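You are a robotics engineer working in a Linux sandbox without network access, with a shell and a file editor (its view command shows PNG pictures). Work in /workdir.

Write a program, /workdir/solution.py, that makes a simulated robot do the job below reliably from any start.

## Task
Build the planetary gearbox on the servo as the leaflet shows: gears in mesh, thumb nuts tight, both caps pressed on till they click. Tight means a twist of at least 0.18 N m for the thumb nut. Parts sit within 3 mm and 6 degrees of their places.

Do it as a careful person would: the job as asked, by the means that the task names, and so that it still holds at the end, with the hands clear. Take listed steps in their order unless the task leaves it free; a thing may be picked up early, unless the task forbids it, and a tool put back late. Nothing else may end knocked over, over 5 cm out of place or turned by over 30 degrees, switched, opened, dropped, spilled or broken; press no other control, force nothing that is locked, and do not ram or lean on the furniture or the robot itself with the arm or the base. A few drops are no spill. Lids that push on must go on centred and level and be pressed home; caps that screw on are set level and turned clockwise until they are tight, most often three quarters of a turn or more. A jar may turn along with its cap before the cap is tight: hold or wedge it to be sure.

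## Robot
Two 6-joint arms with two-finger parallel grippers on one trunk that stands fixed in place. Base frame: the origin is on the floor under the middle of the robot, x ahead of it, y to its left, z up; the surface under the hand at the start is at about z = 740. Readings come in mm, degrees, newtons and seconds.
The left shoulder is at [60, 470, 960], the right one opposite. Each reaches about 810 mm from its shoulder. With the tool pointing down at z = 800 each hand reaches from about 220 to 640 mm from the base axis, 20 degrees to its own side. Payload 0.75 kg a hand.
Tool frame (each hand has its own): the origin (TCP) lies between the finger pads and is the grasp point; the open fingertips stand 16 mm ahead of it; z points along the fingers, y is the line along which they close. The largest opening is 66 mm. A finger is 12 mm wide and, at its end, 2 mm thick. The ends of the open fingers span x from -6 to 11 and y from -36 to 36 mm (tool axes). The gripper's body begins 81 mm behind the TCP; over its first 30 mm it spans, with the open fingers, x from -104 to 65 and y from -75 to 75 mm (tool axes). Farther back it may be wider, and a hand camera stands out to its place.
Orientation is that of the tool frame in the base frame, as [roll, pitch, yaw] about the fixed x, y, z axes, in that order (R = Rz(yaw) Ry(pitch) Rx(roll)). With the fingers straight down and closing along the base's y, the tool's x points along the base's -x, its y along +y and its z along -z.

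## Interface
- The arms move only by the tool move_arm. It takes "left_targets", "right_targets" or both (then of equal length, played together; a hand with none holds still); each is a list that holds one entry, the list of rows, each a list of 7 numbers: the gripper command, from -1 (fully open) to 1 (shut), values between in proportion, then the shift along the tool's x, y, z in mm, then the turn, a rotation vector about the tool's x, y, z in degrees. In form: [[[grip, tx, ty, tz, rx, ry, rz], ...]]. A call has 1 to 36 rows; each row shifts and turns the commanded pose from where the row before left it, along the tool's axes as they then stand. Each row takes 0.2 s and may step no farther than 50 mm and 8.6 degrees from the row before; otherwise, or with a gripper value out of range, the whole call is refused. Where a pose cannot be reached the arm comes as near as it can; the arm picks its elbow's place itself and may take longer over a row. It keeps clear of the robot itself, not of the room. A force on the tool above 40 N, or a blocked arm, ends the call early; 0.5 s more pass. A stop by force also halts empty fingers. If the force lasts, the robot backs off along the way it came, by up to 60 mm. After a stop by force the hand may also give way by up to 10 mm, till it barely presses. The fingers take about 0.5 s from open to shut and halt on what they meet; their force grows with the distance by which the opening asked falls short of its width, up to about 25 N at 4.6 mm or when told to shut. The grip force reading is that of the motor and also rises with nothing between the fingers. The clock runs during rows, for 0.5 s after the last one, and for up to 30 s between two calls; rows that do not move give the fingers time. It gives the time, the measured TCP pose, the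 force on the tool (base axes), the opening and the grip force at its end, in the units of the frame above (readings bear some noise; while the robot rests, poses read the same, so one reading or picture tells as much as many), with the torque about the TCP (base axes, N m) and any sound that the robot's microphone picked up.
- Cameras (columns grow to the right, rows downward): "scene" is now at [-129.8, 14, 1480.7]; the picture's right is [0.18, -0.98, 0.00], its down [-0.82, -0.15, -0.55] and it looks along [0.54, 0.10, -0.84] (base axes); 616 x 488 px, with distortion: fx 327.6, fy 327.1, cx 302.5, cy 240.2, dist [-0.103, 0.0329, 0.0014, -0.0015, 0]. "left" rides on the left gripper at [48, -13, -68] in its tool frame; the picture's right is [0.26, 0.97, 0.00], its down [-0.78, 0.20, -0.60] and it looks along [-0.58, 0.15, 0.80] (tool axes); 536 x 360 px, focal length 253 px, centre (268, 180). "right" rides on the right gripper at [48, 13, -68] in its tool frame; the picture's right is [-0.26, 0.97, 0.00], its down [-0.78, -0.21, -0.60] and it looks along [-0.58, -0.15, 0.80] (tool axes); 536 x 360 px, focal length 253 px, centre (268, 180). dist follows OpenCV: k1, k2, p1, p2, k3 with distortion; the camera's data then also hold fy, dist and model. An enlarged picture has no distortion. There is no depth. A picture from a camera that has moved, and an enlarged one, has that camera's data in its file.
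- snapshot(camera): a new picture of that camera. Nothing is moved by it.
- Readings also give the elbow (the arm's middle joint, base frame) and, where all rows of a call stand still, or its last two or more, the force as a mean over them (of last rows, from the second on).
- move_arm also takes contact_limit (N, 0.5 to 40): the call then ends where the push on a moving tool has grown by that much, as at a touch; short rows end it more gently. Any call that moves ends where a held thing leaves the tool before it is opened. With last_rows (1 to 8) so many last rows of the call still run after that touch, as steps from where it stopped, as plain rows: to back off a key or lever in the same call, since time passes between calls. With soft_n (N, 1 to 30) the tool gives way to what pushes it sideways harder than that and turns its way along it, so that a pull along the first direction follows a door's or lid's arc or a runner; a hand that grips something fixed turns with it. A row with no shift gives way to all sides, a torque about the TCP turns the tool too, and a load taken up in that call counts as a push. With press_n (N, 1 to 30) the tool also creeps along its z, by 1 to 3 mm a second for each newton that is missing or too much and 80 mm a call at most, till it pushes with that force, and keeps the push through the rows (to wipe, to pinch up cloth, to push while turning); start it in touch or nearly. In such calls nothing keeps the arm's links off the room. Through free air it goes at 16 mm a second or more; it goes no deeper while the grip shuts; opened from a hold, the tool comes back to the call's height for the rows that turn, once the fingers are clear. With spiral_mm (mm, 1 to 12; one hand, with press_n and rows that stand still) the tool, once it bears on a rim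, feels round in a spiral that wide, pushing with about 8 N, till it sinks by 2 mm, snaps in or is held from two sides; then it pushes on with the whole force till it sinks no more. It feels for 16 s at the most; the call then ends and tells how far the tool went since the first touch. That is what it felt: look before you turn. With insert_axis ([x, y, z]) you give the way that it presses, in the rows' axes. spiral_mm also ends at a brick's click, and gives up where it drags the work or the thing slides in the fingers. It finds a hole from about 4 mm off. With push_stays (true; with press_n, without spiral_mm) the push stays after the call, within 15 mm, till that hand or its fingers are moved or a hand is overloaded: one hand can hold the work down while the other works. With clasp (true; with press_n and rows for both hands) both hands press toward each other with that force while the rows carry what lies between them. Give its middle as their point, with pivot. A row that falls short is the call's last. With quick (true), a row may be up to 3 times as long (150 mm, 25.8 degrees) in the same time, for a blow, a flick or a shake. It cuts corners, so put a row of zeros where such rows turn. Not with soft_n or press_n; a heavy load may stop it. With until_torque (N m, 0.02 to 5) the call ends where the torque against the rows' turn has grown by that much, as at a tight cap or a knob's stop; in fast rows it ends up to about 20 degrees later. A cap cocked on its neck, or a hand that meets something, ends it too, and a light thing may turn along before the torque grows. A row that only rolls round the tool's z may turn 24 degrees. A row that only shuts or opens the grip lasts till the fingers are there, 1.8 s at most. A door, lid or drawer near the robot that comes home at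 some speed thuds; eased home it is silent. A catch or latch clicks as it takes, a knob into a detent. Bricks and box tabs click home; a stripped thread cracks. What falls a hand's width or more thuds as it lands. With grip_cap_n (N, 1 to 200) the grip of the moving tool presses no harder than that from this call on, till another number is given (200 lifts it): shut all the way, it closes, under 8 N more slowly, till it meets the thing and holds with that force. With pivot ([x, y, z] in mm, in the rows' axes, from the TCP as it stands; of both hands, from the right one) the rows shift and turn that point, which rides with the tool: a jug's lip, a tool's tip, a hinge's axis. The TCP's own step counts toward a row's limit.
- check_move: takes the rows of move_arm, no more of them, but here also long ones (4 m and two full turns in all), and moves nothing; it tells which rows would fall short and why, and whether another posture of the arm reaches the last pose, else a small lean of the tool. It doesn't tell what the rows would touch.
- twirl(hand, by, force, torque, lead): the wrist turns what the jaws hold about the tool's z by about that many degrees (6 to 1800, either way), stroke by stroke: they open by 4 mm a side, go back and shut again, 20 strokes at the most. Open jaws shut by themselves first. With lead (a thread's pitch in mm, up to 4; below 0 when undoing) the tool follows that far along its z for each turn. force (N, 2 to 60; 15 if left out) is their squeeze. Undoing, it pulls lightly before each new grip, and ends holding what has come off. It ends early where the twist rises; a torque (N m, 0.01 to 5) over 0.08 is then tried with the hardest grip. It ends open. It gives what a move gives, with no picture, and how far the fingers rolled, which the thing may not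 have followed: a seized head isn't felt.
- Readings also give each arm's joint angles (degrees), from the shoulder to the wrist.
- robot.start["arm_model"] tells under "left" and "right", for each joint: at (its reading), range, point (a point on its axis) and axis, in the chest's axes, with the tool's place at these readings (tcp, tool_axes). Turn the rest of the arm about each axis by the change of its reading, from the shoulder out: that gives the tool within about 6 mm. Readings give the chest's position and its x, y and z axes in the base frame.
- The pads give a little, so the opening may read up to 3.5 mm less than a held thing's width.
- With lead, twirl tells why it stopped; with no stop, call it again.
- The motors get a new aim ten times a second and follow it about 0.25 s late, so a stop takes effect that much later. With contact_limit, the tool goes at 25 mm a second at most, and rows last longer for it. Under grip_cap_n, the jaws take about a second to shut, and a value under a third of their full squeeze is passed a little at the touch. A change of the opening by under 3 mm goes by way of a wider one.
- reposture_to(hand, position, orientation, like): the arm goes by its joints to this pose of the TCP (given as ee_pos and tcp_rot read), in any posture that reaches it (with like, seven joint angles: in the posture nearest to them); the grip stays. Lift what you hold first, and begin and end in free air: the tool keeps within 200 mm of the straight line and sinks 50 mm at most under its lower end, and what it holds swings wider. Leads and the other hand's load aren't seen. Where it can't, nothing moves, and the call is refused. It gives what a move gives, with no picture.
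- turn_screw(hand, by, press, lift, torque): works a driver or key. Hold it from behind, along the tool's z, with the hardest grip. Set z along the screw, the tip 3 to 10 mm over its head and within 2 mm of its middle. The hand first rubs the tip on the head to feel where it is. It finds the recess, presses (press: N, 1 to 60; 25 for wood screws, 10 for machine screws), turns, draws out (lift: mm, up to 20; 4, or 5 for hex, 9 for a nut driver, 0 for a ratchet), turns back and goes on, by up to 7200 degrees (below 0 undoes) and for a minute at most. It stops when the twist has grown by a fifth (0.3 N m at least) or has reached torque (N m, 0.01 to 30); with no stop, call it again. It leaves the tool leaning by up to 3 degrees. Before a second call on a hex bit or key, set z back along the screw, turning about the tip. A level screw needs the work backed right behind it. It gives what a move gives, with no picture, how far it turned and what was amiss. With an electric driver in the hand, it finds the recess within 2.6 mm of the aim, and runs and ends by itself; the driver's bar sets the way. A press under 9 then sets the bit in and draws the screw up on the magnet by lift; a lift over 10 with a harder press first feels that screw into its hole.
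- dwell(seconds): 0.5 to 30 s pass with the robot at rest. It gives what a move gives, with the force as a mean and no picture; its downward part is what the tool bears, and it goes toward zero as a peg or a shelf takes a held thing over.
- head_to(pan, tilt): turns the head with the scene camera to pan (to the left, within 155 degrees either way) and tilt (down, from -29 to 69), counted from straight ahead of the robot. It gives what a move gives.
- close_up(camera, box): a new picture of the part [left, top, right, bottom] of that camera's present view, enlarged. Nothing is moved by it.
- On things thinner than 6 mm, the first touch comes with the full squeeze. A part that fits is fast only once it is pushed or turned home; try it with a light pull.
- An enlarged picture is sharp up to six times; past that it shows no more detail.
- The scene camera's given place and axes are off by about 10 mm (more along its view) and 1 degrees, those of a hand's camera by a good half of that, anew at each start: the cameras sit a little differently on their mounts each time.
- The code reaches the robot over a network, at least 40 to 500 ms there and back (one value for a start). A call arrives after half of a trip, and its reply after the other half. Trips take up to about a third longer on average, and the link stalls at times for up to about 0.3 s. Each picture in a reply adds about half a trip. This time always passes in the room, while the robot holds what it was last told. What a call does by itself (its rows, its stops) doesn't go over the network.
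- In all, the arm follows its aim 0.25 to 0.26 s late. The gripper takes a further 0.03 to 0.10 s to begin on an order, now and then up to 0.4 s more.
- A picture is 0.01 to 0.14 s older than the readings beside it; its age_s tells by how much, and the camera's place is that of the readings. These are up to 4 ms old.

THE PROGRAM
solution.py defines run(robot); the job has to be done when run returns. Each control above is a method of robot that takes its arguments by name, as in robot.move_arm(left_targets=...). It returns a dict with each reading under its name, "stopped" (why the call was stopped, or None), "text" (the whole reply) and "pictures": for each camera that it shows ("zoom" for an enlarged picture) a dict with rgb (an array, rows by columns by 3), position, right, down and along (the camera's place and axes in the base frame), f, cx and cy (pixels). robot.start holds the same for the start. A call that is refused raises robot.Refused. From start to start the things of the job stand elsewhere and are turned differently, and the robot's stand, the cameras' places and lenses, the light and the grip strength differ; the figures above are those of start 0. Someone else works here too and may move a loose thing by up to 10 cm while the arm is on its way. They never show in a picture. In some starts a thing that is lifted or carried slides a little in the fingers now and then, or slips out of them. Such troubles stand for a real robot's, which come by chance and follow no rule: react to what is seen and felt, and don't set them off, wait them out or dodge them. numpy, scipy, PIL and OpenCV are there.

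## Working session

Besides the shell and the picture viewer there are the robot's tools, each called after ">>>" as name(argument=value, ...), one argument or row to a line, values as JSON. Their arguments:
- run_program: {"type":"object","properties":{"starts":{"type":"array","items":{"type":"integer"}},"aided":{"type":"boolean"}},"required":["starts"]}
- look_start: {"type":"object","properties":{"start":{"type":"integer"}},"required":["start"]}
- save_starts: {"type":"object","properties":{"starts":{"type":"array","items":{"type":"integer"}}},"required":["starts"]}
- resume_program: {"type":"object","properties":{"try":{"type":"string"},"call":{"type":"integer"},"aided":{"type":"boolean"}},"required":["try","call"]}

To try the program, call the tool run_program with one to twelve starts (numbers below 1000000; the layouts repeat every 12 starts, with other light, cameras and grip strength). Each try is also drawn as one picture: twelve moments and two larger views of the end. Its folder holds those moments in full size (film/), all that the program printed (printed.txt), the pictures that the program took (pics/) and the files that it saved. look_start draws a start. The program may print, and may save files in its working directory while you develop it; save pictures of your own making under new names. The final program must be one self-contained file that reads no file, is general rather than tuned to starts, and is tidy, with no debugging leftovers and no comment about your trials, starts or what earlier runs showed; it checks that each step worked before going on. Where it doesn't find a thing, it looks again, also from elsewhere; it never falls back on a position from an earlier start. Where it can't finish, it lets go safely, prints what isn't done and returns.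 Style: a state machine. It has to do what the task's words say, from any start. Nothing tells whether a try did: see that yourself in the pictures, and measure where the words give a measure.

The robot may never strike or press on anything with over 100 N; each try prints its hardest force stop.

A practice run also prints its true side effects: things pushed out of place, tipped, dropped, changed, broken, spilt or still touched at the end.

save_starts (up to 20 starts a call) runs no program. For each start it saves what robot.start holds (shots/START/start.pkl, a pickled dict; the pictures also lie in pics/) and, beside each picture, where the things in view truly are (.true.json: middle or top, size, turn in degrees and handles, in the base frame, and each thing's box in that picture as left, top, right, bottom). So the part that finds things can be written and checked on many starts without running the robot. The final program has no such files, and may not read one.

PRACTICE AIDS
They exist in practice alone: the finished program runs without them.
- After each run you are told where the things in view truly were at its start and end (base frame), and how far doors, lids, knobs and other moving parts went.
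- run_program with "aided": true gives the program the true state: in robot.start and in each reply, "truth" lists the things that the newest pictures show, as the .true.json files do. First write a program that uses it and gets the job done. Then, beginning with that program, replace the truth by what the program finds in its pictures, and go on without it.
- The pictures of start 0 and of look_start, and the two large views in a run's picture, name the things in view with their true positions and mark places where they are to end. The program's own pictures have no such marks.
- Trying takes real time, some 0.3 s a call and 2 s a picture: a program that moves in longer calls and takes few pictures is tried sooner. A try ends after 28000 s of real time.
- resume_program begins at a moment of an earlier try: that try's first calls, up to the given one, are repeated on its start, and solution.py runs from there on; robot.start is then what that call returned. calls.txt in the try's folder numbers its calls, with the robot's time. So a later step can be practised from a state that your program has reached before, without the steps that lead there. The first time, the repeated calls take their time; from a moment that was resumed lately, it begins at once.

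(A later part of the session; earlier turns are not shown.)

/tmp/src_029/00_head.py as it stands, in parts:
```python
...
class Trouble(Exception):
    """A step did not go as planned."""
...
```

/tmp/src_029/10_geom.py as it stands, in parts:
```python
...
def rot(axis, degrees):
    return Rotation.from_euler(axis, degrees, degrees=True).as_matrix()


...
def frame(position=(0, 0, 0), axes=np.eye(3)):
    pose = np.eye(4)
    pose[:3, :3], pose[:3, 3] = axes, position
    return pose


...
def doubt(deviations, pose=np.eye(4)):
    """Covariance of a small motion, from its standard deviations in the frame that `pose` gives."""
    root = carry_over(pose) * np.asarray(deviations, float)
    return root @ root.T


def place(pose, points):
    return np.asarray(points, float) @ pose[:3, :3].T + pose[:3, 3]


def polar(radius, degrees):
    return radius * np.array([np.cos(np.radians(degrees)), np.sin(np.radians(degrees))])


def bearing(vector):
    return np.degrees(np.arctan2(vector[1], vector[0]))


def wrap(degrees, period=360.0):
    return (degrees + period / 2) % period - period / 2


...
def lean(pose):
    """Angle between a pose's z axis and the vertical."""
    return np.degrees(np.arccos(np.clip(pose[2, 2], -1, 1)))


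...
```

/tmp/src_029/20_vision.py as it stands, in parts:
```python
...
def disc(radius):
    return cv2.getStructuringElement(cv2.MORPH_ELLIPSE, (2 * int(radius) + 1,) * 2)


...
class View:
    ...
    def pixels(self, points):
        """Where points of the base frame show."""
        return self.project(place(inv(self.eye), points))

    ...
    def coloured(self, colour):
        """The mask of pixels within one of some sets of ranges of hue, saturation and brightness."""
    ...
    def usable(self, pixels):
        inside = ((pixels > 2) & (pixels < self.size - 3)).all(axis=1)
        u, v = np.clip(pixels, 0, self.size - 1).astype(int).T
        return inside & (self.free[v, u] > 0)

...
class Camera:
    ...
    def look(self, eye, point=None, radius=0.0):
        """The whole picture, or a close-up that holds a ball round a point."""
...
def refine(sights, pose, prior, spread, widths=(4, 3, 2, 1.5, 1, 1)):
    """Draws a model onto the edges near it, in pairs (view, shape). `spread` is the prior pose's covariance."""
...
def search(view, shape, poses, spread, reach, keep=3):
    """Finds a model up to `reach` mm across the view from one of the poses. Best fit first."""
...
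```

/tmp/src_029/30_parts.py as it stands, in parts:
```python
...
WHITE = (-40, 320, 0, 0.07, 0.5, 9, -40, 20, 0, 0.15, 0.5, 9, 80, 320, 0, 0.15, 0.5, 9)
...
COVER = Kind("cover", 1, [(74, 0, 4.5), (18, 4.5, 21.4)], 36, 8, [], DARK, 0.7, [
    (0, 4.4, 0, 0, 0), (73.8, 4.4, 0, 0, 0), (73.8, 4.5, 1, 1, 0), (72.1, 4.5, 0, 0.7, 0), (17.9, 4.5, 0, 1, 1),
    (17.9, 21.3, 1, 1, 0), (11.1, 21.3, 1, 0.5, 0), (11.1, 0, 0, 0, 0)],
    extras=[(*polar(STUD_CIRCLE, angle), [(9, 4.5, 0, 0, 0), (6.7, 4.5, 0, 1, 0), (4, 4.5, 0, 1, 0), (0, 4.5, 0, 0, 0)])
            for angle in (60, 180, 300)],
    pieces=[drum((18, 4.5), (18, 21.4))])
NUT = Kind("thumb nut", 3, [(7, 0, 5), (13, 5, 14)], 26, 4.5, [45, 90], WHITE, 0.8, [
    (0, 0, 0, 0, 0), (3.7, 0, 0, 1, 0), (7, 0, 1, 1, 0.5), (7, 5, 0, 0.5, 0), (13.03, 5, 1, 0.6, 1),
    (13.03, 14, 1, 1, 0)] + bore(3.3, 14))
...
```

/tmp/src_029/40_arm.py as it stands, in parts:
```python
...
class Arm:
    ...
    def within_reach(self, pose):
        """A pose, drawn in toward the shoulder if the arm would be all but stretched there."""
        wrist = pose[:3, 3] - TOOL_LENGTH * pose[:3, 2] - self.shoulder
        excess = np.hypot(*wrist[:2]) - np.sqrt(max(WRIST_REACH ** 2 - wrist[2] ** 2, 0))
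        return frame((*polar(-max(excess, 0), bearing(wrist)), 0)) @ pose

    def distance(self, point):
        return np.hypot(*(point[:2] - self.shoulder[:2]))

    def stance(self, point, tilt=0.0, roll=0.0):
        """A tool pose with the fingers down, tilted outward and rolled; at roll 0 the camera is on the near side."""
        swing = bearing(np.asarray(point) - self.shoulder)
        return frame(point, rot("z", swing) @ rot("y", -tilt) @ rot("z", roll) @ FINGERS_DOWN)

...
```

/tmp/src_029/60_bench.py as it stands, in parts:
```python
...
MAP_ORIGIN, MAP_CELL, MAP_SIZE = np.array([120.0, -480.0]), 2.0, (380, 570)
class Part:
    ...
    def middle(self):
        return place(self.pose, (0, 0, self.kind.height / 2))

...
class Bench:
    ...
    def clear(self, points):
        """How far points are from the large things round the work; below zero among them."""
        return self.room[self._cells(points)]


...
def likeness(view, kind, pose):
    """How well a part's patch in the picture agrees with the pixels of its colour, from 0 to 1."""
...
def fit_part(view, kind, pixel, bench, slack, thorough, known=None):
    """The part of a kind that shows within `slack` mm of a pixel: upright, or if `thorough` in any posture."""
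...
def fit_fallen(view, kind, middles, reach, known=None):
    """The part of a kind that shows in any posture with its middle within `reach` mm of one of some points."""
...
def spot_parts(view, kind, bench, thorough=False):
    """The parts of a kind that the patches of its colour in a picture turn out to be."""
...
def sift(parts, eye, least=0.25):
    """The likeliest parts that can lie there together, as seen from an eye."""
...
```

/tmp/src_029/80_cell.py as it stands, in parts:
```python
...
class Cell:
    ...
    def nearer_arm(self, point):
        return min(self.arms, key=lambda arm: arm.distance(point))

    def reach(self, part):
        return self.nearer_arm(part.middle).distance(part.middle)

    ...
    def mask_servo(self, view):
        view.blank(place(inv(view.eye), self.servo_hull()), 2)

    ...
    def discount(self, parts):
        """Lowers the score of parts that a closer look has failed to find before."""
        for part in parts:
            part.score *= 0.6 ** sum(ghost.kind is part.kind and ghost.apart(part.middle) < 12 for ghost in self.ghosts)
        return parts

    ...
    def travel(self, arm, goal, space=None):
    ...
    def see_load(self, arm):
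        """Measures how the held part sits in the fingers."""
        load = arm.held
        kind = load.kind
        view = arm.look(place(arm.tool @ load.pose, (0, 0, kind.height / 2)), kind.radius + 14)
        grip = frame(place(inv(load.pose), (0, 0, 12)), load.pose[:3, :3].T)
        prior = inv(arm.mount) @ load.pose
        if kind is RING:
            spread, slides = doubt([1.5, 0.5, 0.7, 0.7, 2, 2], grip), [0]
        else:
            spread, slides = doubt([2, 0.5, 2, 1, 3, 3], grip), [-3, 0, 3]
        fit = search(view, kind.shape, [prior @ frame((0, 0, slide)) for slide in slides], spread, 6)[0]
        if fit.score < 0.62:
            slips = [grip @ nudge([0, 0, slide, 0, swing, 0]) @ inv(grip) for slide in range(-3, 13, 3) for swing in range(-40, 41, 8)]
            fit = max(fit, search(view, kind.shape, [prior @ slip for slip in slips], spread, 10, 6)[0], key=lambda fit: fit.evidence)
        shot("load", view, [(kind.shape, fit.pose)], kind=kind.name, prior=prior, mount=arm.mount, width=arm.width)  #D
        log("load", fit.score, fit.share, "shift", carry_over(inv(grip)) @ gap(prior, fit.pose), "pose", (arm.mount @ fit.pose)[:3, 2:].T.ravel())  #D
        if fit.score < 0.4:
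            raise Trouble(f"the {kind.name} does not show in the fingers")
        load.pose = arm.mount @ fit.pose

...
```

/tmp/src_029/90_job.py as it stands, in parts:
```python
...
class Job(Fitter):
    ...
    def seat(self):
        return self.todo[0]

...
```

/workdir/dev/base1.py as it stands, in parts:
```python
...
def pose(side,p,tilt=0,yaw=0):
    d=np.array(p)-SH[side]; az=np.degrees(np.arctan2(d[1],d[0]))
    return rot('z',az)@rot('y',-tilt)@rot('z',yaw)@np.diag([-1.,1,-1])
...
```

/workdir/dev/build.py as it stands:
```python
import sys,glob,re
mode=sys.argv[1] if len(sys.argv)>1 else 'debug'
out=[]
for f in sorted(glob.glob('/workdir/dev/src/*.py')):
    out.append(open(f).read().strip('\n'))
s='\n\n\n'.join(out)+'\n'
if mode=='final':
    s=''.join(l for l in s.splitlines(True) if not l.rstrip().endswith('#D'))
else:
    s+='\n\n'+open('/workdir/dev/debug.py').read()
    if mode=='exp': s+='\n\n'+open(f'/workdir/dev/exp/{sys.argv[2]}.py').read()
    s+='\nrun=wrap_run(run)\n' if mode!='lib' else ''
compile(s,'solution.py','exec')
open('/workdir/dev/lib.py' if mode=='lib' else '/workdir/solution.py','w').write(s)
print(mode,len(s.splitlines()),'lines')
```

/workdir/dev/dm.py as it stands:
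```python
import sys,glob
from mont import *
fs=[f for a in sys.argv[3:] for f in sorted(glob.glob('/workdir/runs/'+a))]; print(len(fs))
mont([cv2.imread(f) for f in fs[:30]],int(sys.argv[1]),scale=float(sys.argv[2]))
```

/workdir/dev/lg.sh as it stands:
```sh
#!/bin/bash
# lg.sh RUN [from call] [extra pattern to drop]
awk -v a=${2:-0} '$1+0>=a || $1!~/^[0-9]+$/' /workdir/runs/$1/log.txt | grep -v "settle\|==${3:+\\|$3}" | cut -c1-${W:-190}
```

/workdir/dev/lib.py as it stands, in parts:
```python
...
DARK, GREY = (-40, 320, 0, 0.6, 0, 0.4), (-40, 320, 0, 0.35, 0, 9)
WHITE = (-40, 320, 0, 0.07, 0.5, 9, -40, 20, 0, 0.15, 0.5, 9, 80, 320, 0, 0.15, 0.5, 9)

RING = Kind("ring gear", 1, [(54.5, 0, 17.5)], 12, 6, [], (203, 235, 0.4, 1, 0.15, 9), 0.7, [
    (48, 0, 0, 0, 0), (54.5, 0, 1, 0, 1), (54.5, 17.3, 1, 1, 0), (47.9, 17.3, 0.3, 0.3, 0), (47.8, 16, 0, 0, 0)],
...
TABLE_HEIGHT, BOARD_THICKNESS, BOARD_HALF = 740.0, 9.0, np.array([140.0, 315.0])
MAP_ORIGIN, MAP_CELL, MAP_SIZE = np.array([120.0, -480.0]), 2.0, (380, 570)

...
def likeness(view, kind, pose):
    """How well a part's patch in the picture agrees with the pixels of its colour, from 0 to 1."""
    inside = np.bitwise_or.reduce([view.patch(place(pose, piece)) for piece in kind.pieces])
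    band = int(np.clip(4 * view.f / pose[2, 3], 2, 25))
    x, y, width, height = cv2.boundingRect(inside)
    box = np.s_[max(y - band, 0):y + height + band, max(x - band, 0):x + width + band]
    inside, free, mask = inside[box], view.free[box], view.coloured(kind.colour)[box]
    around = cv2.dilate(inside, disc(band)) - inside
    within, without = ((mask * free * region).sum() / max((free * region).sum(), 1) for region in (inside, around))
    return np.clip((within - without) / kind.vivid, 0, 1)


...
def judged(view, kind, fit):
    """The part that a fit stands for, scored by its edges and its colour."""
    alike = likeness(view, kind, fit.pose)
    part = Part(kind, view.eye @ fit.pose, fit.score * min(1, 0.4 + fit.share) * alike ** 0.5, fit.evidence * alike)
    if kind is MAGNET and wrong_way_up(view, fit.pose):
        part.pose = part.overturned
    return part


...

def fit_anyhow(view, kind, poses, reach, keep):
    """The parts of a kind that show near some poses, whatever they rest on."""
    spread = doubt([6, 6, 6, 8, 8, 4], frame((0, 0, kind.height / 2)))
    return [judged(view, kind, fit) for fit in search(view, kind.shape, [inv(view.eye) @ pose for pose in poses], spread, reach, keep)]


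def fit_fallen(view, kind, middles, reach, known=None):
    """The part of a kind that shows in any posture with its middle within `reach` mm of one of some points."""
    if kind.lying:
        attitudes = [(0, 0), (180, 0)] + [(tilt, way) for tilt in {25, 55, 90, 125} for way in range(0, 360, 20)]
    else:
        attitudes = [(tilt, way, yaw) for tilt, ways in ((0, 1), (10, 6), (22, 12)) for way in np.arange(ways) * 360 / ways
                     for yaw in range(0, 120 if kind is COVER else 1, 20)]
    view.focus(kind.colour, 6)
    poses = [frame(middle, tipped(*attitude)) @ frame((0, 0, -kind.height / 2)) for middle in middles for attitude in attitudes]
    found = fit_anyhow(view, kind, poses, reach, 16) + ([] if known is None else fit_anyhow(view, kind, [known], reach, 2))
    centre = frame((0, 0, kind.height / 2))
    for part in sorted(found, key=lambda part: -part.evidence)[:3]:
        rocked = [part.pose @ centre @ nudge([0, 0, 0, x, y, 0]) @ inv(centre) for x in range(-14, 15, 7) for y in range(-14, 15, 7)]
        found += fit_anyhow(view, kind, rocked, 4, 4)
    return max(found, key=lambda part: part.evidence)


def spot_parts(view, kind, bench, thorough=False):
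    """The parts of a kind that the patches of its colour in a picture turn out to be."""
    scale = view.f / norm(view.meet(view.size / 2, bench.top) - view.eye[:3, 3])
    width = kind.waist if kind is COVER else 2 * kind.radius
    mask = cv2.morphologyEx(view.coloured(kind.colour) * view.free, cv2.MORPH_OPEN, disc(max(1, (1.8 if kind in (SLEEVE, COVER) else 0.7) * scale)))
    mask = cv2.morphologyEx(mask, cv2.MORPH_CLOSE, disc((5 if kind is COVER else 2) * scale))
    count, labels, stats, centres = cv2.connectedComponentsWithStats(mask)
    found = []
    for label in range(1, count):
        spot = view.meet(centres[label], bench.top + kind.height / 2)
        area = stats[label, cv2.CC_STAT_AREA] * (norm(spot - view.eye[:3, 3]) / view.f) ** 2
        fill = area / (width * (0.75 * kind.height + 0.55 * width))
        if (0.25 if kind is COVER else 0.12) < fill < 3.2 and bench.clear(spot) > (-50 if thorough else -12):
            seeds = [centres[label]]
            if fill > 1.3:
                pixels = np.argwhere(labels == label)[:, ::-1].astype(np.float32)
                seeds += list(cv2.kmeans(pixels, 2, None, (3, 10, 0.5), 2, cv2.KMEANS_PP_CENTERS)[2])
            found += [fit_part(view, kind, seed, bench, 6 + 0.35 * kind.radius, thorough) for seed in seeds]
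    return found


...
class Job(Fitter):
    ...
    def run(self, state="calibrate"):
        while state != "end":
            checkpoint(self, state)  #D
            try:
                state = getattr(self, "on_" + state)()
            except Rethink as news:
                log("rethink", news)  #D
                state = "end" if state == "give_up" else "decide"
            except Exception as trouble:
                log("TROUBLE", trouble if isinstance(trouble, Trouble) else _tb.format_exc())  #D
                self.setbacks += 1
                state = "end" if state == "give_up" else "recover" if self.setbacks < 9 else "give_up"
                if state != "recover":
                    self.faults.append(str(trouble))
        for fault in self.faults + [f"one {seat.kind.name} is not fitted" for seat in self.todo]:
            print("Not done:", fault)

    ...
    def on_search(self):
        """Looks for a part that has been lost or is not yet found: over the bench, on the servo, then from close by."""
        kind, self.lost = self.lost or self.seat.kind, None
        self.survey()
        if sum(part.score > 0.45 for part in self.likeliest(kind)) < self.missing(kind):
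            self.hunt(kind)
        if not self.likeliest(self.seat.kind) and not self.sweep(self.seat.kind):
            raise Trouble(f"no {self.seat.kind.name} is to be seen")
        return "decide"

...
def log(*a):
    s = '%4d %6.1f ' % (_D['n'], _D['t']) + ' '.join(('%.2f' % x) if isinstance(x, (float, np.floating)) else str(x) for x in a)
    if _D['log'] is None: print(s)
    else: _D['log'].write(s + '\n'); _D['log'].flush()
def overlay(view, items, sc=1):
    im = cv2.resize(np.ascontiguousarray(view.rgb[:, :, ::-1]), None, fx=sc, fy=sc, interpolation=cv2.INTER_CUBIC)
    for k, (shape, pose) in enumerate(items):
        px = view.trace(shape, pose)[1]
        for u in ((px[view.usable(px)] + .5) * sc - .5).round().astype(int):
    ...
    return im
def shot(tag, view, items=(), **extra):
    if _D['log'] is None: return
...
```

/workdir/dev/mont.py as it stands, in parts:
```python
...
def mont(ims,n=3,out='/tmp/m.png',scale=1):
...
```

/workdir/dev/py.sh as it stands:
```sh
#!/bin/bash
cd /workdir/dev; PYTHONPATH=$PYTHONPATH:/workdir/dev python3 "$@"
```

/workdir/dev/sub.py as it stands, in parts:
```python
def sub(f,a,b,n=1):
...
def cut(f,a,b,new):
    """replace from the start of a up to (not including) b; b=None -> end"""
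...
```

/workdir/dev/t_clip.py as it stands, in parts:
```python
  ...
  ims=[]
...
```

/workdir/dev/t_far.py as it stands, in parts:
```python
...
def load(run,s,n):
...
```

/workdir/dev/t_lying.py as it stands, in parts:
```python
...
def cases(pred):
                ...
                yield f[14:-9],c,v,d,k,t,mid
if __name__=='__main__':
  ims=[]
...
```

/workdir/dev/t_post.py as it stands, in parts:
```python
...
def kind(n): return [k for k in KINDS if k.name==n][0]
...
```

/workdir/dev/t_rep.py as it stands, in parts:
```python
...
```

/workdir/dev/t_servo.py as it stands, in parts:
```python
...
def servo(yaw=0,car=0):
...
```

View /tmp/m.png

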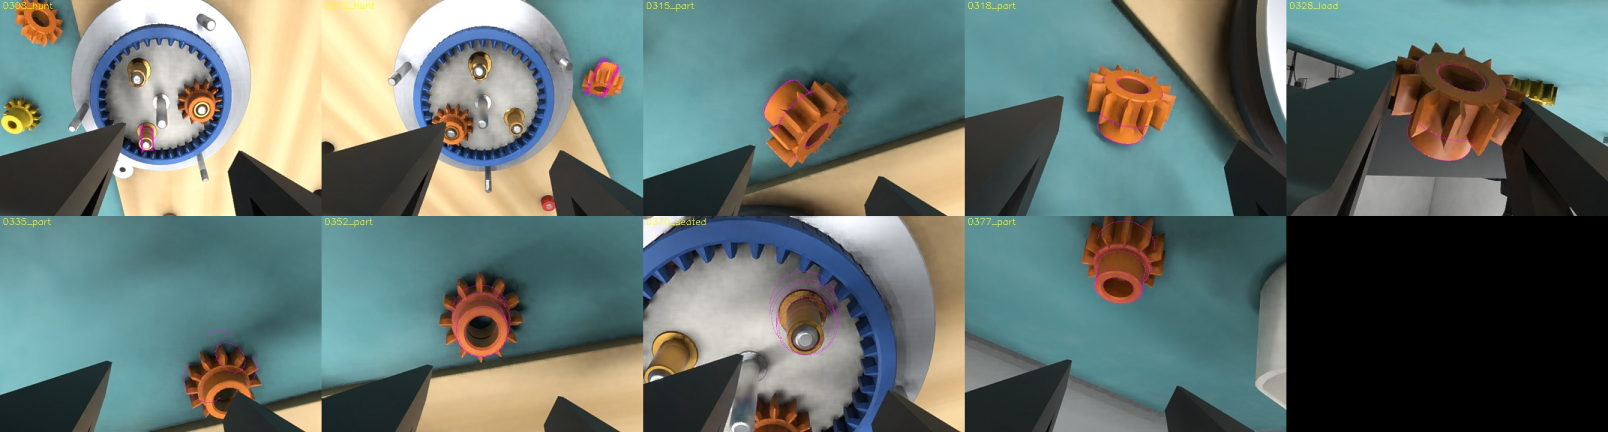

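```bash
cd /workdir/dev; W=170 ./lg.sh 029_start128 600 "board\|track\|servo [01]" | sed 's/\[(.*//' | head -n 62; grep "SKIP spacer" /workdir/runs/029_start128/log.txt; python3 dm.py 5 0.6 '029_start128/dbg/0[67][0-9][0-9]_part.jpg'
```

```text
 601 1232.8   >> move_arm heard: thud
 601 1232.8 INJECT spacer sleeve [505.66 175.2  859.95] servo dist 58.16 lean 0.01
 601 1232.8 TROUBLE test drop
 612 1250.4 seated spacer sleeve 0.16 -32.34 0.10 [-0.71  1.14 -4.39] 1.39
 612 1250.4 
 612 1250.4 TROUBLE the spacer sleeve is not on its post
 625 1263.2 survey cover[595. -66. 756.] 0.95; encoder[ 589. -191.  753.] 0.88; thumb n[347. 106. 743.] 0.80; thumb n[344. -85. 743.] 0.77; thumb n[432.  45. 752.] 0.66;
 629 1278.0 hunt 0.22 12.23 [455.46 246.64 786.14] 84.39 
 633 1296.1 hunt 0.44 43.93 [501.89 151.54 831.65] 23.00 
 642 1321.7 grasp left spacer sleeve [412.65 486.86 748.69] -11.23 49 28.87 land
 645 1328.4 inspect spacer sleeve 0.00 moved [-12.57  15.     2.91] lean 0.44 z -8.89
 645 1328.4 TROUBLE the spacer sleeve is not where it was seen
 659 1338.1 survey cover[595. -66. 756.] 0.95; encoder[ 589. -192.  753.] 0.88; thumb n[347. 106. 743.] 0.80; thumb n[344. -85. 743.] 0.77; thumb n[432.  45. 752.] 0.66;
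 667 1338.1 survey cover[595. -66. 756.] 0.95; encoder[ 589. -191.  753.] 0.88; thumb n[347. 106. 743.] 0.80; thumb n[345. -85. 743.] 0.77; thumb n[432.  45. 752.] 0.66;
 671 1358.5 hunt 0.34 26.89 [462.68 162.1  797.6 ] 33.45 
 675 1373.4 hunt 0.55 66.76 [509.63 152.92 808.59] 25.41 
 697 1422.7 grasp left spacer sleeve [414.59 773.24 751.75] -37.07 -66 59.45 land
 699 1434.6   >> move_arm stopped in row 13 (left hand): the force on the tool passed its limit at 40 N (the readings are from after the stop); the commanded pose is now 
 699 1434.6 TROUBLE the left arm was stopped on its way
 712 1442.5 survey cover[595. -66. 756.] 0.95; encoder[ 589. -191.  753.] 0.88; thumb n[347. 106. 743.] 0.80; thumb n[345. -85. 743.] 0.77; thumb n[432.  45. 752.] 0.66;
 720 1442.5 survey cover[595. -66. 756.] 0.95; encoder[ 589. -191.  753.] 0.88; thumb n[347. 106. 743.] 0.80; thumb n[345. -85. 743.] 0.77; thumb n[432.  45. 752.] 0.66;
 724 1462.7 hunt 0.21 10.61 [452.34 246.96 793.69] 85.28 
 728 1479.4 hunt 0.53 64.40 [509.12 151.77 805.63] 27.48 
 753 1537.3 hindrances spacer sleeve [739.38  78.3  746.34] [] False
 753 1537.3 TROUBLE the spacer sleeve cannot be brought within reach
 753 1537.3 SKIP spacer sleeve [] 
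 755 1543.1 grasp right cover [594.86 -65.57 755.61] 37.09 24 3.68 land
 760 1553.5 inspect cover 0.92 moved [-0.31 -0.78 -0.45] lean 0.22 z -1.03 ('gearbox c', [595.0, -67.0, 760.0], 0, -90.0)
 764 1560.6 gripped 35.20 25.00 [ 0.23 -0.54  0.28  0.07  0.12  0.07]
 765 1563.0 landing 12.94 [278.    12.   736.49] [ 57.27  45.08  82.25  30.25  47.85 -87.35]
 768 1569.0 load 0.89 0.55 shift [-0.   -0.06 -0.41 -0.04  0.14  0.17] pose [-0.41 -0.   -0.91  7.62 -0.03 23.81]
 771 1574.1 put down [-0.11  0.44  0.16  0.05  0.15 -0.19] [ 0.1 -2.3  8.5]
 773 1578.5 grasp left cover [278.    12.   747.19] -184.54 0 3.81 line_up
 779 1597.4 inspect cover 0.79 moved [0.14 1.52 1.35] lean 0.29 z -7.65 ('gearbox c', [278.0, 11.0, 751.0], 0, 1.0)
 782 1603.3 gripped 34.90 25.10 [ 0.24 -0.08  0.81  0.05 -0.08 -0.2 ]
 786 1609.8   >> move_arm heard: thud
 786 1609.8 INJECT cover [282.87  18.46 870.96] servo dist 259.93 lean 0.55
 786 1609.8 TROUBLE test drop
 801 1625.0 survey encoder[ 589. -191.  753.] 0.88; cover[282.  19. 748.] 0.62; thumb n[347. 106. 743.] 0.80; thumb n[345. -85. 743.] 0.77; thumb n[432.  45. 752.] 0.66;
 801 1625.0 grasp left cover [281.87  18.95 747.66] -63.80 0 2.15 line_up
 804 1637.0 inspect cover 0.84 moved [ 0.29 -0.15  0.75] lean 0.55 z -7.78 ('gearbox c', [282.0, 16.0, 751.0], 0, 3.0)
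 807 1642.8 gripped 35.30 25.20 [ 0.56  0.26  0.7  -0.2  -0.04  0.33]
 811 1650.2 load 0.87 0.51 shift [-0.83  0.   -0.41  0.06  0.3   0.23] pose [-0.01  0.   -1.    0.18 -0.01 22.88]
 817 1660.6 lower cover 80.63 0.00 foot [-0.53  0.34 80.57] lean 0.13 [ 0.3 -1.   0.7] 35.30
 818 1662.8 lower cover 71.57 0.00 foot [ 0.16 -0.42 73.44] lean 0.22 [-1.2  0.2  7.2] 34.80
 822 1666.6 seated cover 0.84 275.68 0.94 [-0.79  0.39 -2.59] 2.57
 822 1666.6 
 822 1666.6 grasp left thumb nut [347.2  105.54 743.12] -81.75 0 1.12 line_up
 825 1675.1 inspect thumb nut 0.76 moved [-0.34 -0.22  0.86] lean 0.50 z -8.50 ('thumb nut', [347.0, 103.0, 747.0], 0, -115.0)
 828 1680.3 gripped 24.80 24.90 [-2.11  0.86 -0.08  0.05 -0.31  0.23]
 832 1692.3 INJECT thumb nut [486.49 254.43 874.61] servo dist 52.83 lean 0.10
 832 1692.3 TROUBLE test drop
 842 1708.8 seated thumb nut 0.13 -52.85 0.09 [ 0.34 -0.61  4.23] 0.31
 842 1708.8 
 842 1708.8 TROUBLE the thumb nut is not on its post
 855 1720.5 survey encoder[ 589. -191.  753.] 0.88; thumb n[345. -85. 743.] 0.77; thumb n[432.  45. 752.] 0.66;
 859 1732.3 hunt 0.48 78.38 [472.86 235.49 837.54] 129.57 
 863 1751.1 hunt 0.54 86.81 [470.76 233.81 841.66] 118.99 
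 863 1751.1 grasp left thumb nut [470.76 233.81 841.66] -104.09 78 29.27 land
 866 1772.1 inspect thumb nut 0.57 moved [-2.02 -0.24 -5.15] lean 51.39 z 86.65 ('thumb nut', [471.0, 235.0, 841.0], 128, 170.0)
 866 1772.1 rethink the thumb nut lies otherwise than it seemed
 866 1772.1 grasp left thumb nut [468.74 233.57 836.51] 60.24 0 3.89 line_up
 753 1537.3 SKIP spacer sleeve [] [('spacer sl', [494.0, 261.0, 808.0], 0, -107.0), ('spacer sl', [530.0, 158.0, 757.0], 90, -137.0), ('spacer sl', [395.0, 209.0, 808.0], 0, 108.0)]
3
```

View /tmp/m.png

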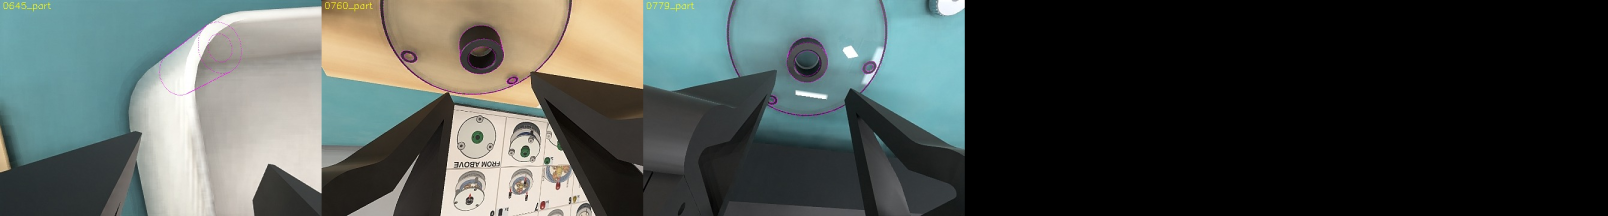

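```bash
cd /workdir/dev; python3 dm.py 4 0.75 '029_start128/dbg/06[3-9][0-9]_[sh][wu][en][et]*.jpg'; grep -n "servo \|track servo" /workdir/runs/029_start128/log.txt | awk '$2>600 && $2<640' | cut -c1-200 | head -5; awk '$1==612' /workdir/runs/029_start128/log.txt | cut -c1-260
```

```text
12
513: 601 1232.8 INJECT spacer sleeve [505.66 175.2  859.95] servo dist 58.16 lean 0.01
517: 608 1244.0 track servo 0.73 1.00 [ 2.65 -1.17 -1.41 -0.02 -0.06 -0.02]
519: 611 1250.4 servo 0.68 0.48 shift [ 0.89 -1.75  0.73  0.23  0.31 -0.3 ]
525: 618 1263.2 track servo 0.73 1.00 [ 1.34  0.43 -1.2  -0.   -0.02  0.29]
528: 628 1278.0 servo 0.67 0.88 shift [ 0.42 -0.07  1.02  0.08  0.15  0.25]
 612 1250.4 seated spacer sleeve 0.16 -32.34 0.10 [-0.71  1.14 -4.39] 1.39
 612 1250.4 [('gearbox s', [460.0, 207.0, 794.0], 0, -92.0)] [('spacer sl', [494.0, 261.0, 808.0], 0, -107.0), ('spacer sl', [530.0, 158.0, 757.0], 90, -137.0), ('spacer sl', [395.0, 209.0, 808.0], 0, 108.0)]
 612 1250.4 TROUBLE the spacer sleeve is not on its post
 612 1250.4 == recover
```

View /tmp/m.png

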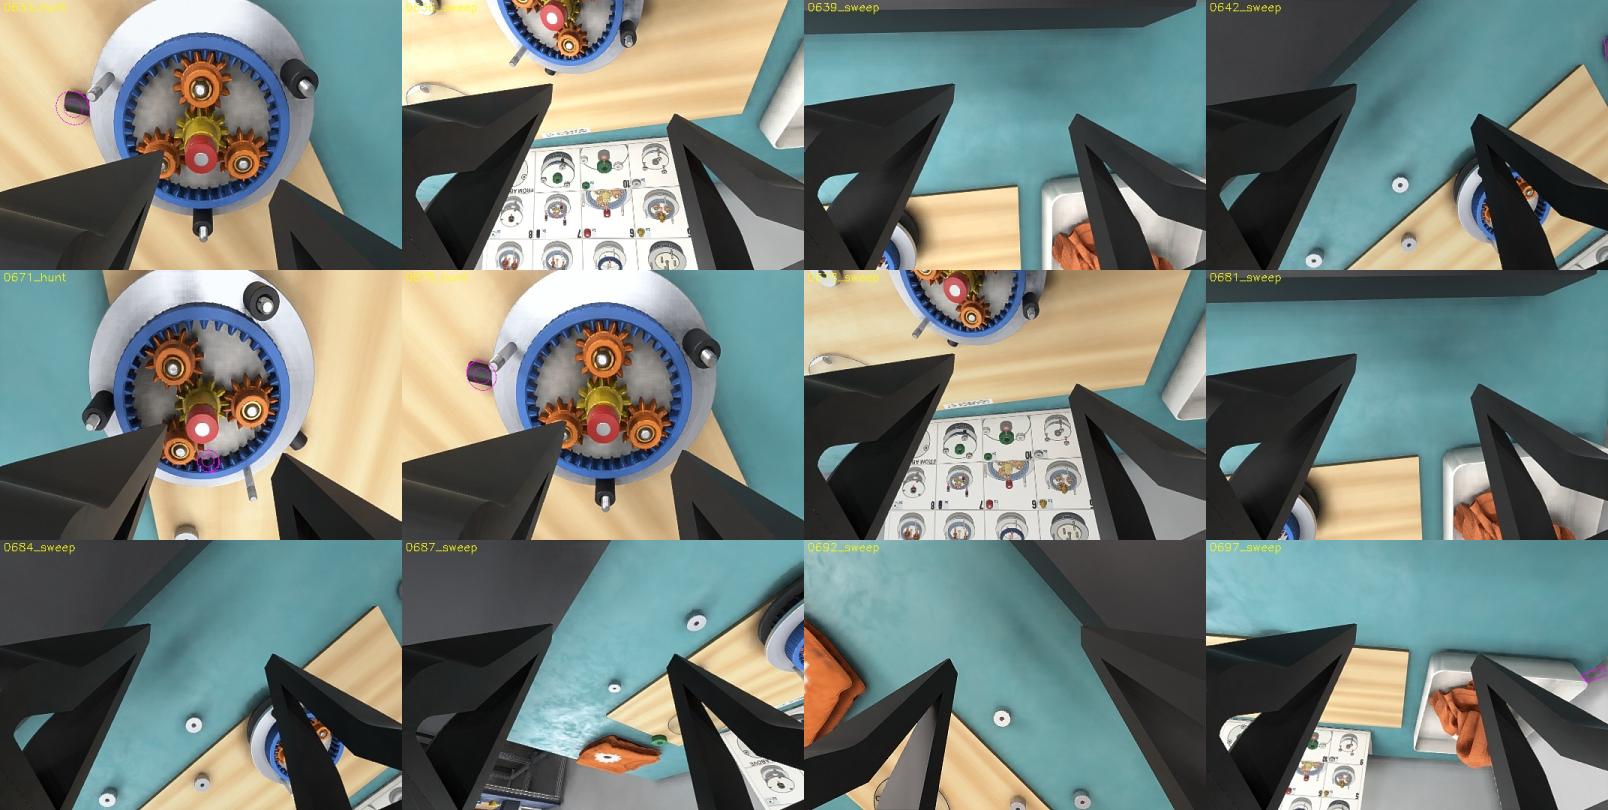

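```bash
cd /workdir/dev; python3 build.py lib; cat > t_nut.py <<'EOF'
from t_lying import *
if __name__=='__main__':
  ims=[]
  for name,c,v,d,k,t,mid in cases(lambda k,t,d:k is NUT and (t and t[2]>8)):
    t0=time.time()
    p=fit_fallen(v,k,[mid],12,d['known']) if mid[2]>785 else fit_part(v,k,v.pixels(mid[None])[0],c.bench,20,True,d['known'])
    f=refine([(v,k.shape)],inv(v.eye)@p.pose,inv(v.eye)@p.pose,doubt([.1]*6),(1,))
    fl=inv(v.eye)@p.pose@frame((0,0,19),rot('y',180)); g=refine([(v,k.shape)],fl,fl,doubt([2,2,2,3,3,3],frame((0,0,9.5))))
    print(name,t[2],'lean %.0f score %.2f edge %.2f ev %.0f like %.2f | flip edge %.2f ev %.0f like %.2f'%(lean(p.pose),p.score,f.score,f.evidence,likeness(v,k,f.pose),g.score,g.evidence,likeness(v,k,g.pose)),'%.1fs'%(time.time()-t0))
    im=overlay(v,[(k.shape,inv(v.eye)@p.pose)]); cv2.putText(im,name[2:].replace('start','').replace('/dbg','')+' %.2f'%p.score,(4,24),0,.9,(0,255,255),2); ims.append(im)
  mont(ims,5,scale=.55)
EOF
./py.sh t_nut.py
```

```text
lib 2304 lines
027_start115/dbg/0923 51 lean 50 score 0.65 edge 0.72 ev 148 like 0.82 | flip edge 0.52 ev 83 like 0.80 0.9s
027_start115/dbg/0926 51 lean 50 score 0.60 edge 0.72 ev 145 like 0.71 | flip edge 0.54 ev 92 like 0.69 0.9s
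028_start151/dbg/0743 54 lean 52 score 0.69 edge 0.70 ev 143 like 0.97 | flip edge 0.49 ev 74 like 0.94 0.9s
028_start151/dbg/0746 54 lean 53 score 0.64 edge 0.72 ev 149 like 0.79 | flip edge 0.53 ev 88 like 0.76 0.8s
029_start117/dbg/0821 180 lean 179 score 0.73 edge 0.68 ev 154 like 1.00 | flip edge 0.68 ev 114 like 1.00 0.7s
029_start117/dbg/0864 180 lean 180 score 0.71 edge 0.66 ev 149 like 1.00 | flip edge 0.66 ev 109 like 1.00 0.7s
029_start117/dbg/0878 90 lean 89 score 0.46 edge 0.49 ev 66 like 0.76 | flip edge 0.46 ev 60 like 0.64 0.7s
029_start120/dbg/1156 180 lean 179 score 0.56 edge 0.72 ev 169 like 0.61 | flip edge 0.74 ev 132 like 0.62 0.8s
029_start120/dbg/1255 90 lean 90 score 0.38 edge 0.73 ev 133 like 0.27 | flip edge 0.52 ev 88 like 0.27 0.6s
029_start120/dbg/1381 90 lean 90 score 0.47 edge 0.60 ev 111 like 0.60 | flip edge 0.62 ev 125 like 0.62 0.6s
029_start120/dbg/1384 90 lean 90 score 0.37 edge 0.70 ev 124 like 0.25 | flip edge 0.69 ev 161 like 0.25 0.7s
029_start128/dbg/0866 128 lean 51 score 0.57 edge 0.67 ev 112 like 0.72 | flip edge 0.55 ev 89 like 0.72 0.9s
029_start128/dbg/0869 128 lean 53 score 0.63 edge 0.78 ev 109 like 0.65 | flip edge 0.61 ev 106 like 0.65 0.9s
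```

View /tmp/m.png

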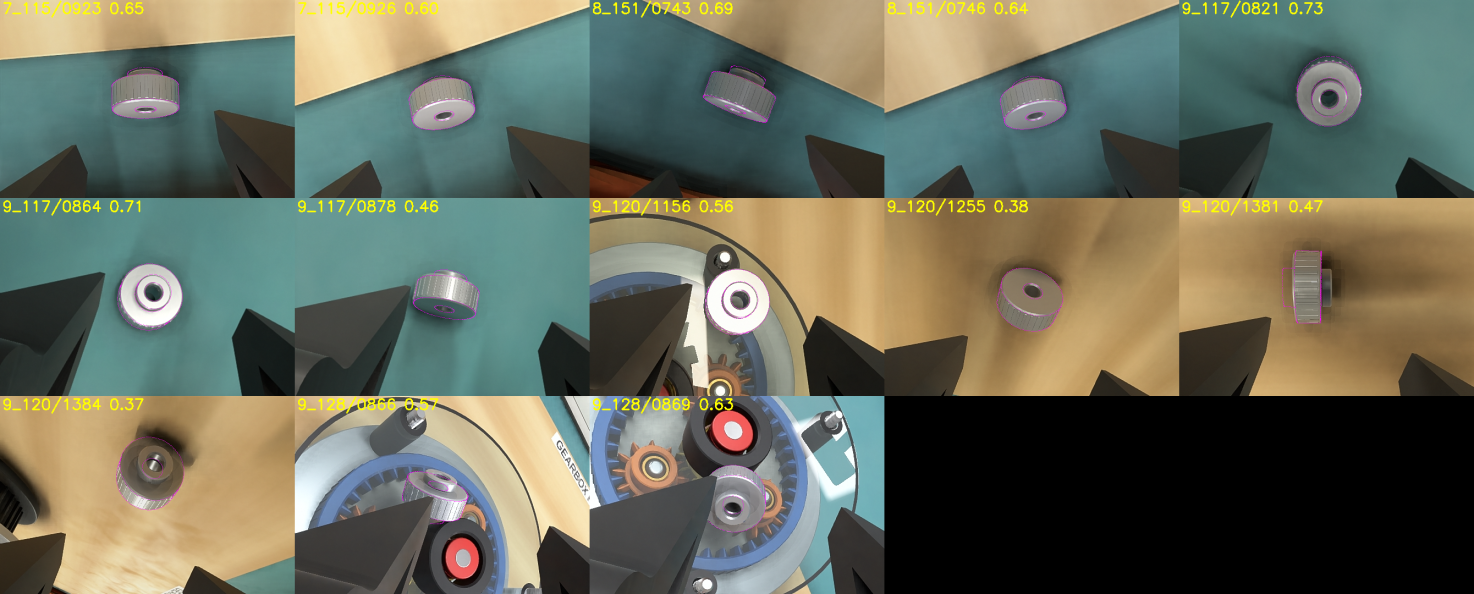

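```bash
cd /workdir/dev; cat > /tmp/t.py <<'EOF'
from t_rep import *
for r,s in (('029',120),('029',128),('029',123)):
    cks=sorted(int(os.path.basename(f)[:-4]) for f in glob.glob(f'/workdir/runs/{r}_start{s}/ck/*.pkl'))
    c=load(r,s,cks[5])
    print(s,[[int(c.bench.clear(np.array([x,y]))) for x in (150,170,190,210,230,260)] for y in (-200,0,144,300,450)])
    print('  ',[int(c.bench.clear(np.array(p))) for p in ((412,487),(414,773),(744,277),(668,164),(739,78),(765,431),(530,158))])
    ims=[np.clip(128+3*c.bench.room,0,255).astype(np.uint8)[::-1,::-1]]
    cv2.imwrite(f'/tmp/room{s}.png',ims[0])
cv2.imwrite('/tmp/m.png',np.hstack([cv2.imread(f'/tmp/room{s}.png') for s in (120,128)]))
EOF
./py.sh /tmp/t.py; sed -n 186,208p src/80_cell.py
```

```text
120 [[-70, -50, -30, -10, 10, 40], [-70, -50, -30, -10, 10, 40], [-68, -48, -28, -8, 12, 42], [-68, -48, -28, -8, 14, 44], [-66, -46, -26, -6, 14, 44]]
   [4, -34, -20, 54, -20, 68, 192]
128 [[-68, -48, -28, -8, 12, 42], [-70, -50, -30, -10, 10, 40], [-70, -50, -30, -10, 10, 40], [-70, -50, -30, -10, 10, 40], [-72, -52, -32, -12, 10, 40]]
   [2, -19, -18, 53, -24, 57, 190]
123 [[-72, -52, -32, -12, 8, 38], [-72, -52, -32, -12, 8, 38], [-72, -52, -32, -12, 8, 38], [-72, -52, -32, -12, 10, 40], [-70, -50, -30, -10, 10, 40]]
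   [-2, -27, -24, 52, -20, 57, 190]
            self.parts = [part for part in self.parts if not part.aboard] + [best]

    def sweep(self, kind):
        """Looks for a part from elsewhere, with the hands' cameras. Tells whether one was found."""
        behind = self.servo[:3, 3] + (110, 0, 0)
        for point in [behind] + [np.array([x, y, self.bench.top]) for x in (230, 340, 500, 660) for y in (420, 220, 20, -180)]:
            arm = self.nearer_arm(point)
            arm.grip, near = -1, point[0] < 250 and arm.distance(point) < 400
            short = -40 if near else max(90, arm.distance(point) - 560)
            self.travel(arm, arm.stance(point + np.r_[polar(-short, bearing(point - arm.shoulder)), 190], -25 if near else 10))
            view = arm.look()
            self.mask_servo(view)
            known = [part for part in self.parts if part.kind is not kind]
            found = sift(known + self.discount(spot_parts(view, kind, self.bench, True)), view.eye[:3, 3], 0.35)
            found = [part for part in found if part.kind is kind and self.reach(part) < 790]
            shot("sweep", view, [(kind.shape, inv(view.eye) @ part.pose) for part in found])  #D
            if found:
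                self.parts += found
                return True
        return False

    # moving about
```

```bash
cd /workdir/dev; cat > /tmp/e.py <<'EOF'
from sub import *
sub('30','''80, 320, 0, 0.15, 0.5, 9)
''','''80, 320, 0, 0.15, 0.5, 9)
STEEL = WHITE + (10, 70, 0, 0.42, 0.2, 0.85)    # the upright face of a thumb nut mirrors the board
''')
sub('60','''    inside, free, mask = inside[box], view.free[box], view.coloured(kind.colour)[box]
    around = cv2.dilate(inside, disc(band)) - inside
    within, without = ((mask * free * region).sum() / max((free * region).sum(), 1) for region in (inside, around))
    return np.clip((within - without) / kind.vivid, 0, 1)
''','''    regions = [view.free[box] * region for region in (inside[box], cv2.dilate(inside[box], disc(band)) - inside[box])]
    colours = [kind.colour] + [STEEL] * (kind is NUT and 60 < lean(view.eye @ pose) < 120)
    shares = [[(view.coloured(colour)[box] * region).sum() / max(region.sum(), 1) for region in regions] for colour in colours]
    return np.clip(max(within - without for within, without in shares) / kind.vivid, 0, 1)
''')
sub('60','''    alike = likeness(view, kind, fit.pose)
''','''    if kind is NUT and 30 < lean(view.eye @ fit.pose) < 150:
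        flipped = fit.pose @ frame((0, 0, 19), rot("y", 180))
        rival = refine([(view, kind.shape)], flipped, flipped, doubt([2, 2, 2, 3, 3, 3], frame((0, 0, 9.5))))
        fit = max(fit, rival, key=lambda fit: fit.evidence)
    alike = likeness(view, kind, fit.pose)
''')
sub('60','''        found += fit_anyhow(view, kind, rocked, 4, 4)
    return max(found, key=lambda part: part.evidence)
''','''        found += fit_anyhow(view, kind, rocked, 4, 4)
    best = max(found, key=lambda part: part.evidence)
    return max([best] + (fit_anyhow(view, kind, spins(best.pose), 1, 6) if kind is COVER else []), key=lambda part: part.evidence)
''')
sub('60','''def fit_anyhow(''','''def spins(pose):
    """A pose of the cover, spun about its axis to all places that its stud holes can have."""
    return [pose @ frame(axes=rot("z", yaw)) for yaw in range(-60, 60, 3)]


def fit_anyhow(''')
sub('60','''        if (0.25 if kind is COVER else 0.12) < fill < 3.2 and bench.clear(spot) > (-50 if thorough else -12):
''','''        room = bench.clear(spot + (50 * (thorough and spot[0] < NEAR_EDGE), 0, 0))
        if (0.25 if kind is COVER else 0.12) < fill < 3.2 and room > -12:
''')
sub('60','''MAP_ORIGIN, MAP_CELL''','''NEAR_EDGE = 230.0    # the scene camera does not map the table nearer than this
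MAP_ORIGIN, MAP_CELL''')
sub('80','''        if fit.score < 0.4:
            raise Trouble(f"the {kind.name} does not show in the fingers")''','''        if kind is COVER:
            fit = max(fit, search(view, kind.shape, spins(fit.pose), spread, 1, 6)[0], key=lambda found: found.evidence + 8 * (found is fit))
        if fit.score < 0.4:
            raise Trouble(f"the {kind.name} does not show in the fingers")''')
cut('80','''    def sweep(self, kind):''','''    # moving about''','''    def lookouts(self, offset):
        """Arms and tool poses from which their cameras see behind the servo, then the whole bench."""
        for angle in (-30, 30):
            side = bearing(self.servo[:3, 3] - self.eye[:3, 3]) + angle + offset / 4
            point = self.servo[:3, 3] + np.r_[polar(125, side), 190]
            roll = np.clip(wrap(side + 180 - bearing(point - self.left.shoulder)), -150, 150)
            yield self.left, self.left.within_reach(self.left.stance(point, 15, roll))
        for x, y in itertools.product((NEAR_EDGE, 340, 500, 660), (420, 220, 20, -180)):
            point = np.array([x, y + offset, self.bench.top])
            arm = self.nearer_arm(point)
            near = x == NEAR_EDGE and arm.distance(point) < 400
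            short = -40 if near else max(90, arm.distance(point) - 560)
            yield arm, arm.stance(point + np.r_[polar(-short, bearing(point - arm.shoulder)), 190], -25 if near else 10)

    def sweep(self, kind, offset):
        """Looks for a part with the hands' cameras, from places `offset` mm to the side. Tells whether one was found."""
        known, found = [part for part in self.parts if part.kind is not kind], []
        for arm, pose in self.lookouts(offset):
            arm.grip = -1
            self.travel(arm, pose)
            view = arm.look()
            self.mask_servo(view)
            seen = sift(known + self.discount(spot_parts(view, kind, self.bench, True)), view.eye[:3, 3], 0.3)
            found += [part for part in seen if part.kind is kind and self.reach(part) < 790
                      and view.usable(view.pixels(place(part.pose, kind.hull))).mean() > 0.6]
            shot("sweep", view, [(kind.shape, inv(view.eye) @ part.pose) for part in found], kind=kind.name)  #D
            log("sweep", pose[:3, 3], [(part.middle.round(), round(part.score, 2)) for part in found])  #D
            if any(part.score > 0.55 for part in found):
                break
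        self.parts += sorted(found, key=lambda part: -part.score)[:1]
        return bool(found)

''')
sub('90','''not self.sweep(self.seat.kind):''','''not self.sweep(self.seat.kind, (0, -70, 70)[self.setbacks % 3]):''')
sub('90','''if self.setbacks < 9 else''','''if self.setbacks < 12 else''')
EOF
./py.sh /tmp/e.py; grep -n "# moving about" src/80_cell.py; cat sub.py; python3 build.py lib; ./py.sh t_nut.py | cut -c1-90
```

```text
220:    # moving about
def sub(f,a,b,n=1):
    f='/workdir/dev/src/'+[x for x in __import__('os').listdir('/workdir/dev/src') if x.startswith(f)][0]
    s=open(f).read(); assert s.count(a)>=1,(f,a); assert n==0 or s.count(a)==1,('many',f,a); open(f,'w').write(s.replace(a,b))
def cut(f,a,b,new):
    """replace from the start of a up to (not including) b; b=None -> end"""
    f='/workdir/dev/src/'+[x for x in __import__('os').listdir('/workdir/dev/src') if x.startswith(f)][0]
    s=open(f).read(); i=s.index(a); j=len(s) if b is None else s.index(b,i+1); open(f,'w').write(s[:i]+new+s[j:])
lib 2332 linesTraceback (most recent call last):
  File "/workdir/dev/t_nut.py", line 6, in <module>
    p=fit_fallen(v,k,[mid],12,d['known']) if mid[2]>785 else fit_part(v,k,v.pixels(mid[None])[0],c.bench,20,True,d['known'])
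                                                             ~~~~~~~~^^^^^^^^^^^^^^^^^^^^^^^^^^^^^^^^^^^^^^^^^^^^^^^^^^^^^^^
  File "/workdir/dev/lib.py", line 1006, in fit_part
    found = [part for level in levels for part in attempt(upright, [level], [20, 20, 1.5, 1, 1, 4], 2)]
                                                  ~~~~~~~^^^^^^^^^^^^^^^^^^^^^^^^^^^^^^^^^^^^^^^^^^^^^
  File "/workdir/dev/lib.py", line 1003, in attempt
    return [judged(view, kind, fit) for fit in search(view, kind.shape, poses, spread, slack, keep)]
            ~~~~~~^^^^^^^^^^^^^^^^^
  File "/workdir/dev/lib.py", line 982, in judged
    alike = likeness(view, kind, fit.pose)
  File "/workdir/dev/lib.py", line 963, in likeness
    colours = [kind.colour] + [STEEL] * (kind is NUT and 60 < lean(view.eye @ pose) < 120)
                              ~~~~~~~~^~~~~~~~~~~~~~~~~~~~~~~~~~~~~~~~~~~~~~~~~~~~~~~~~~~~
TypeError: can't multiply sequence by non-int of type 'numpy.bool'
```

```bash
cd /workdir/dev; cat > /tmp/e.py <<'EOF'
from sub import *
sub('60','''    colours = [kind.colour] + [STEEL] * (kind is NUT and 60 < lean(view.eye @ pose) < 120)
''','''    colours = (kind.colour, STEEL) if kind is NUT and 60 < lean(view.eye @ pose) < 120 else (kind.colour,)
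''')
EOF
./py.sh /tmp/e.py; python3 build.py lib; ./py.sh t_nut.py | cut -c1-90; cat t_rep.py | head -30; grep -n "def shot" -A14 debug.py
```

```text
lib 2332 lines
027_start115/dbg/0923 51 lean 50 score 0.65 edge 0.72 ev 148 like 0.82 | flip edge 0.52 ev
027_start115/dbg/0926 51 lean 50 score 0.60 edge 0.72 ev 145 like 0.71 | flip edge 0.54 ev
028_start151/dbg/0743 54 lean 52 score 0.69 edge 0.70 ev 143 like 0.97 | flip edge 0.49 ev
028_start151/dbg/0746 54 lean 53 score 0.64 edge 0.72 ev 149 like 0.79 | flip edge 0.53 ev
029_start117/dbg/0821 180 lean 179 score 0.73 edge 0.68 ev 154 like 1.00 | flip edge 0.68 
029_start117/dbg/0864 180 lean 180 score 0.71 edge 0.66 ev 149 like 1.00 | flip edge 0.66 
029_start117/dbg/0878 90 lean 90 score 0.46 edge 0.53 ev 81 like 0.77 | flip edge 0.46 ev 
029_start120/dbg/1156 180 lean 179 score 0.56 edge 0.72 ev 169 like 0.61 | flip edge 0.74 
029_start120/dbg/1255 90 lean 90 score 0.73 edge 0.73 ev 133 like 0.99 | flip edge 0.52 ev
029_start120/dbg/1381 90 lean 92 score 0.55 edge 0.63 ev 125 like 0.80 | flip edge 0.58 ev
029_start120/dbg/1384 90 lean 93 score 0.69 edge 0.61 ev 128 like 1.00 | flip edge 0.73 ev
029_start128/dbg/0866 128 lean 51 score 0.57 edge 0.67 ev 112 like 0.72 | flip edge 0.55 e
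029_start128/dbg/0869 128 lean 53 score 0.63 edge 0.78 ev 109 like 0.65 | flip edge 0.61 e
import glob,json,re,sys,os,pickle
from t_far import *
from mont import mont
def picmap(run):
    d=f'/workdir/runs/{run}'
    calls=[int(l.split()[0]) for l in open(d+'/calls.txt') if l.split()[-1]=='close_up']
    fs=sorted(glob.glob(d+'/pics/*_zoom.png'),key=lambda f:int(os.path.basename(f).split('_')[0]))
    return dict(zip(calls,fs))
def pic(f):
    p=json.load(open(f[:-3]+'json')); p['rgb']=np.ascontiguousarray(cv2.imread(f)[:,:,::-1]); return p
class Rep:
    def __init__(s,run,n): s.m=picmap(run); s.k=[k for k in sorted(s.m) if k>=n]
    def close_up(s,**k): return dict(pictures=dict(zoom=pic(s.m[s.k.pop(0)])))
def tiles(run,n,c,count=6):
    m=picmap(run); return [View(pic(m[k]),c.eye,c.scene.grey) for k in range(n,n+count)]
15:def shot(tag, view, items=(), **extra):
16-    if _D['log'] is None: return
17-    _os.makedirs('dbg', exist_ok=True); _D['k'] += 1
18-    name = 'dbg/%04d_%s' % (_D['n'], tag.replace(' ', '_'))
19-    im = overlay(view, items); cv2.putText(im, name[4:], (4, 14), 0, .5, (0, 255, 255), 1); cv2.imwrite(name + '.jpg', im, [1, 92])
20-    _pickle.dump(dict(png=cv2.imencode('.png', view.rgb)[1], f=view.f, centre=view.centre, free=np.packbits(view.free), eye=getattr(view, 'eye', None), poses=[p for s, p in items], **extra), open(name + '.pkl', 'wb'))
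21-class _Guard(BaseException): pass
22-class _Spy:
23-    def __init__(s, r): s._r = r; s.start = r.start; s.Refused = r.Refused; _D['truth'] = r.start.get('truth'); s._f = open('replies.txt', 'w')
24-    def __getattr__(s, name):
25-        def call(**k):
26-            _D['n'] += 1
27-            if _D['n'] > _D.get('max', 1450) or _time.time() - _D['t0'] > 11000: raise _Guard()
28-            try: r = getattr(s._r, name)(**k)
29-            except s._r.Refused as e:
```

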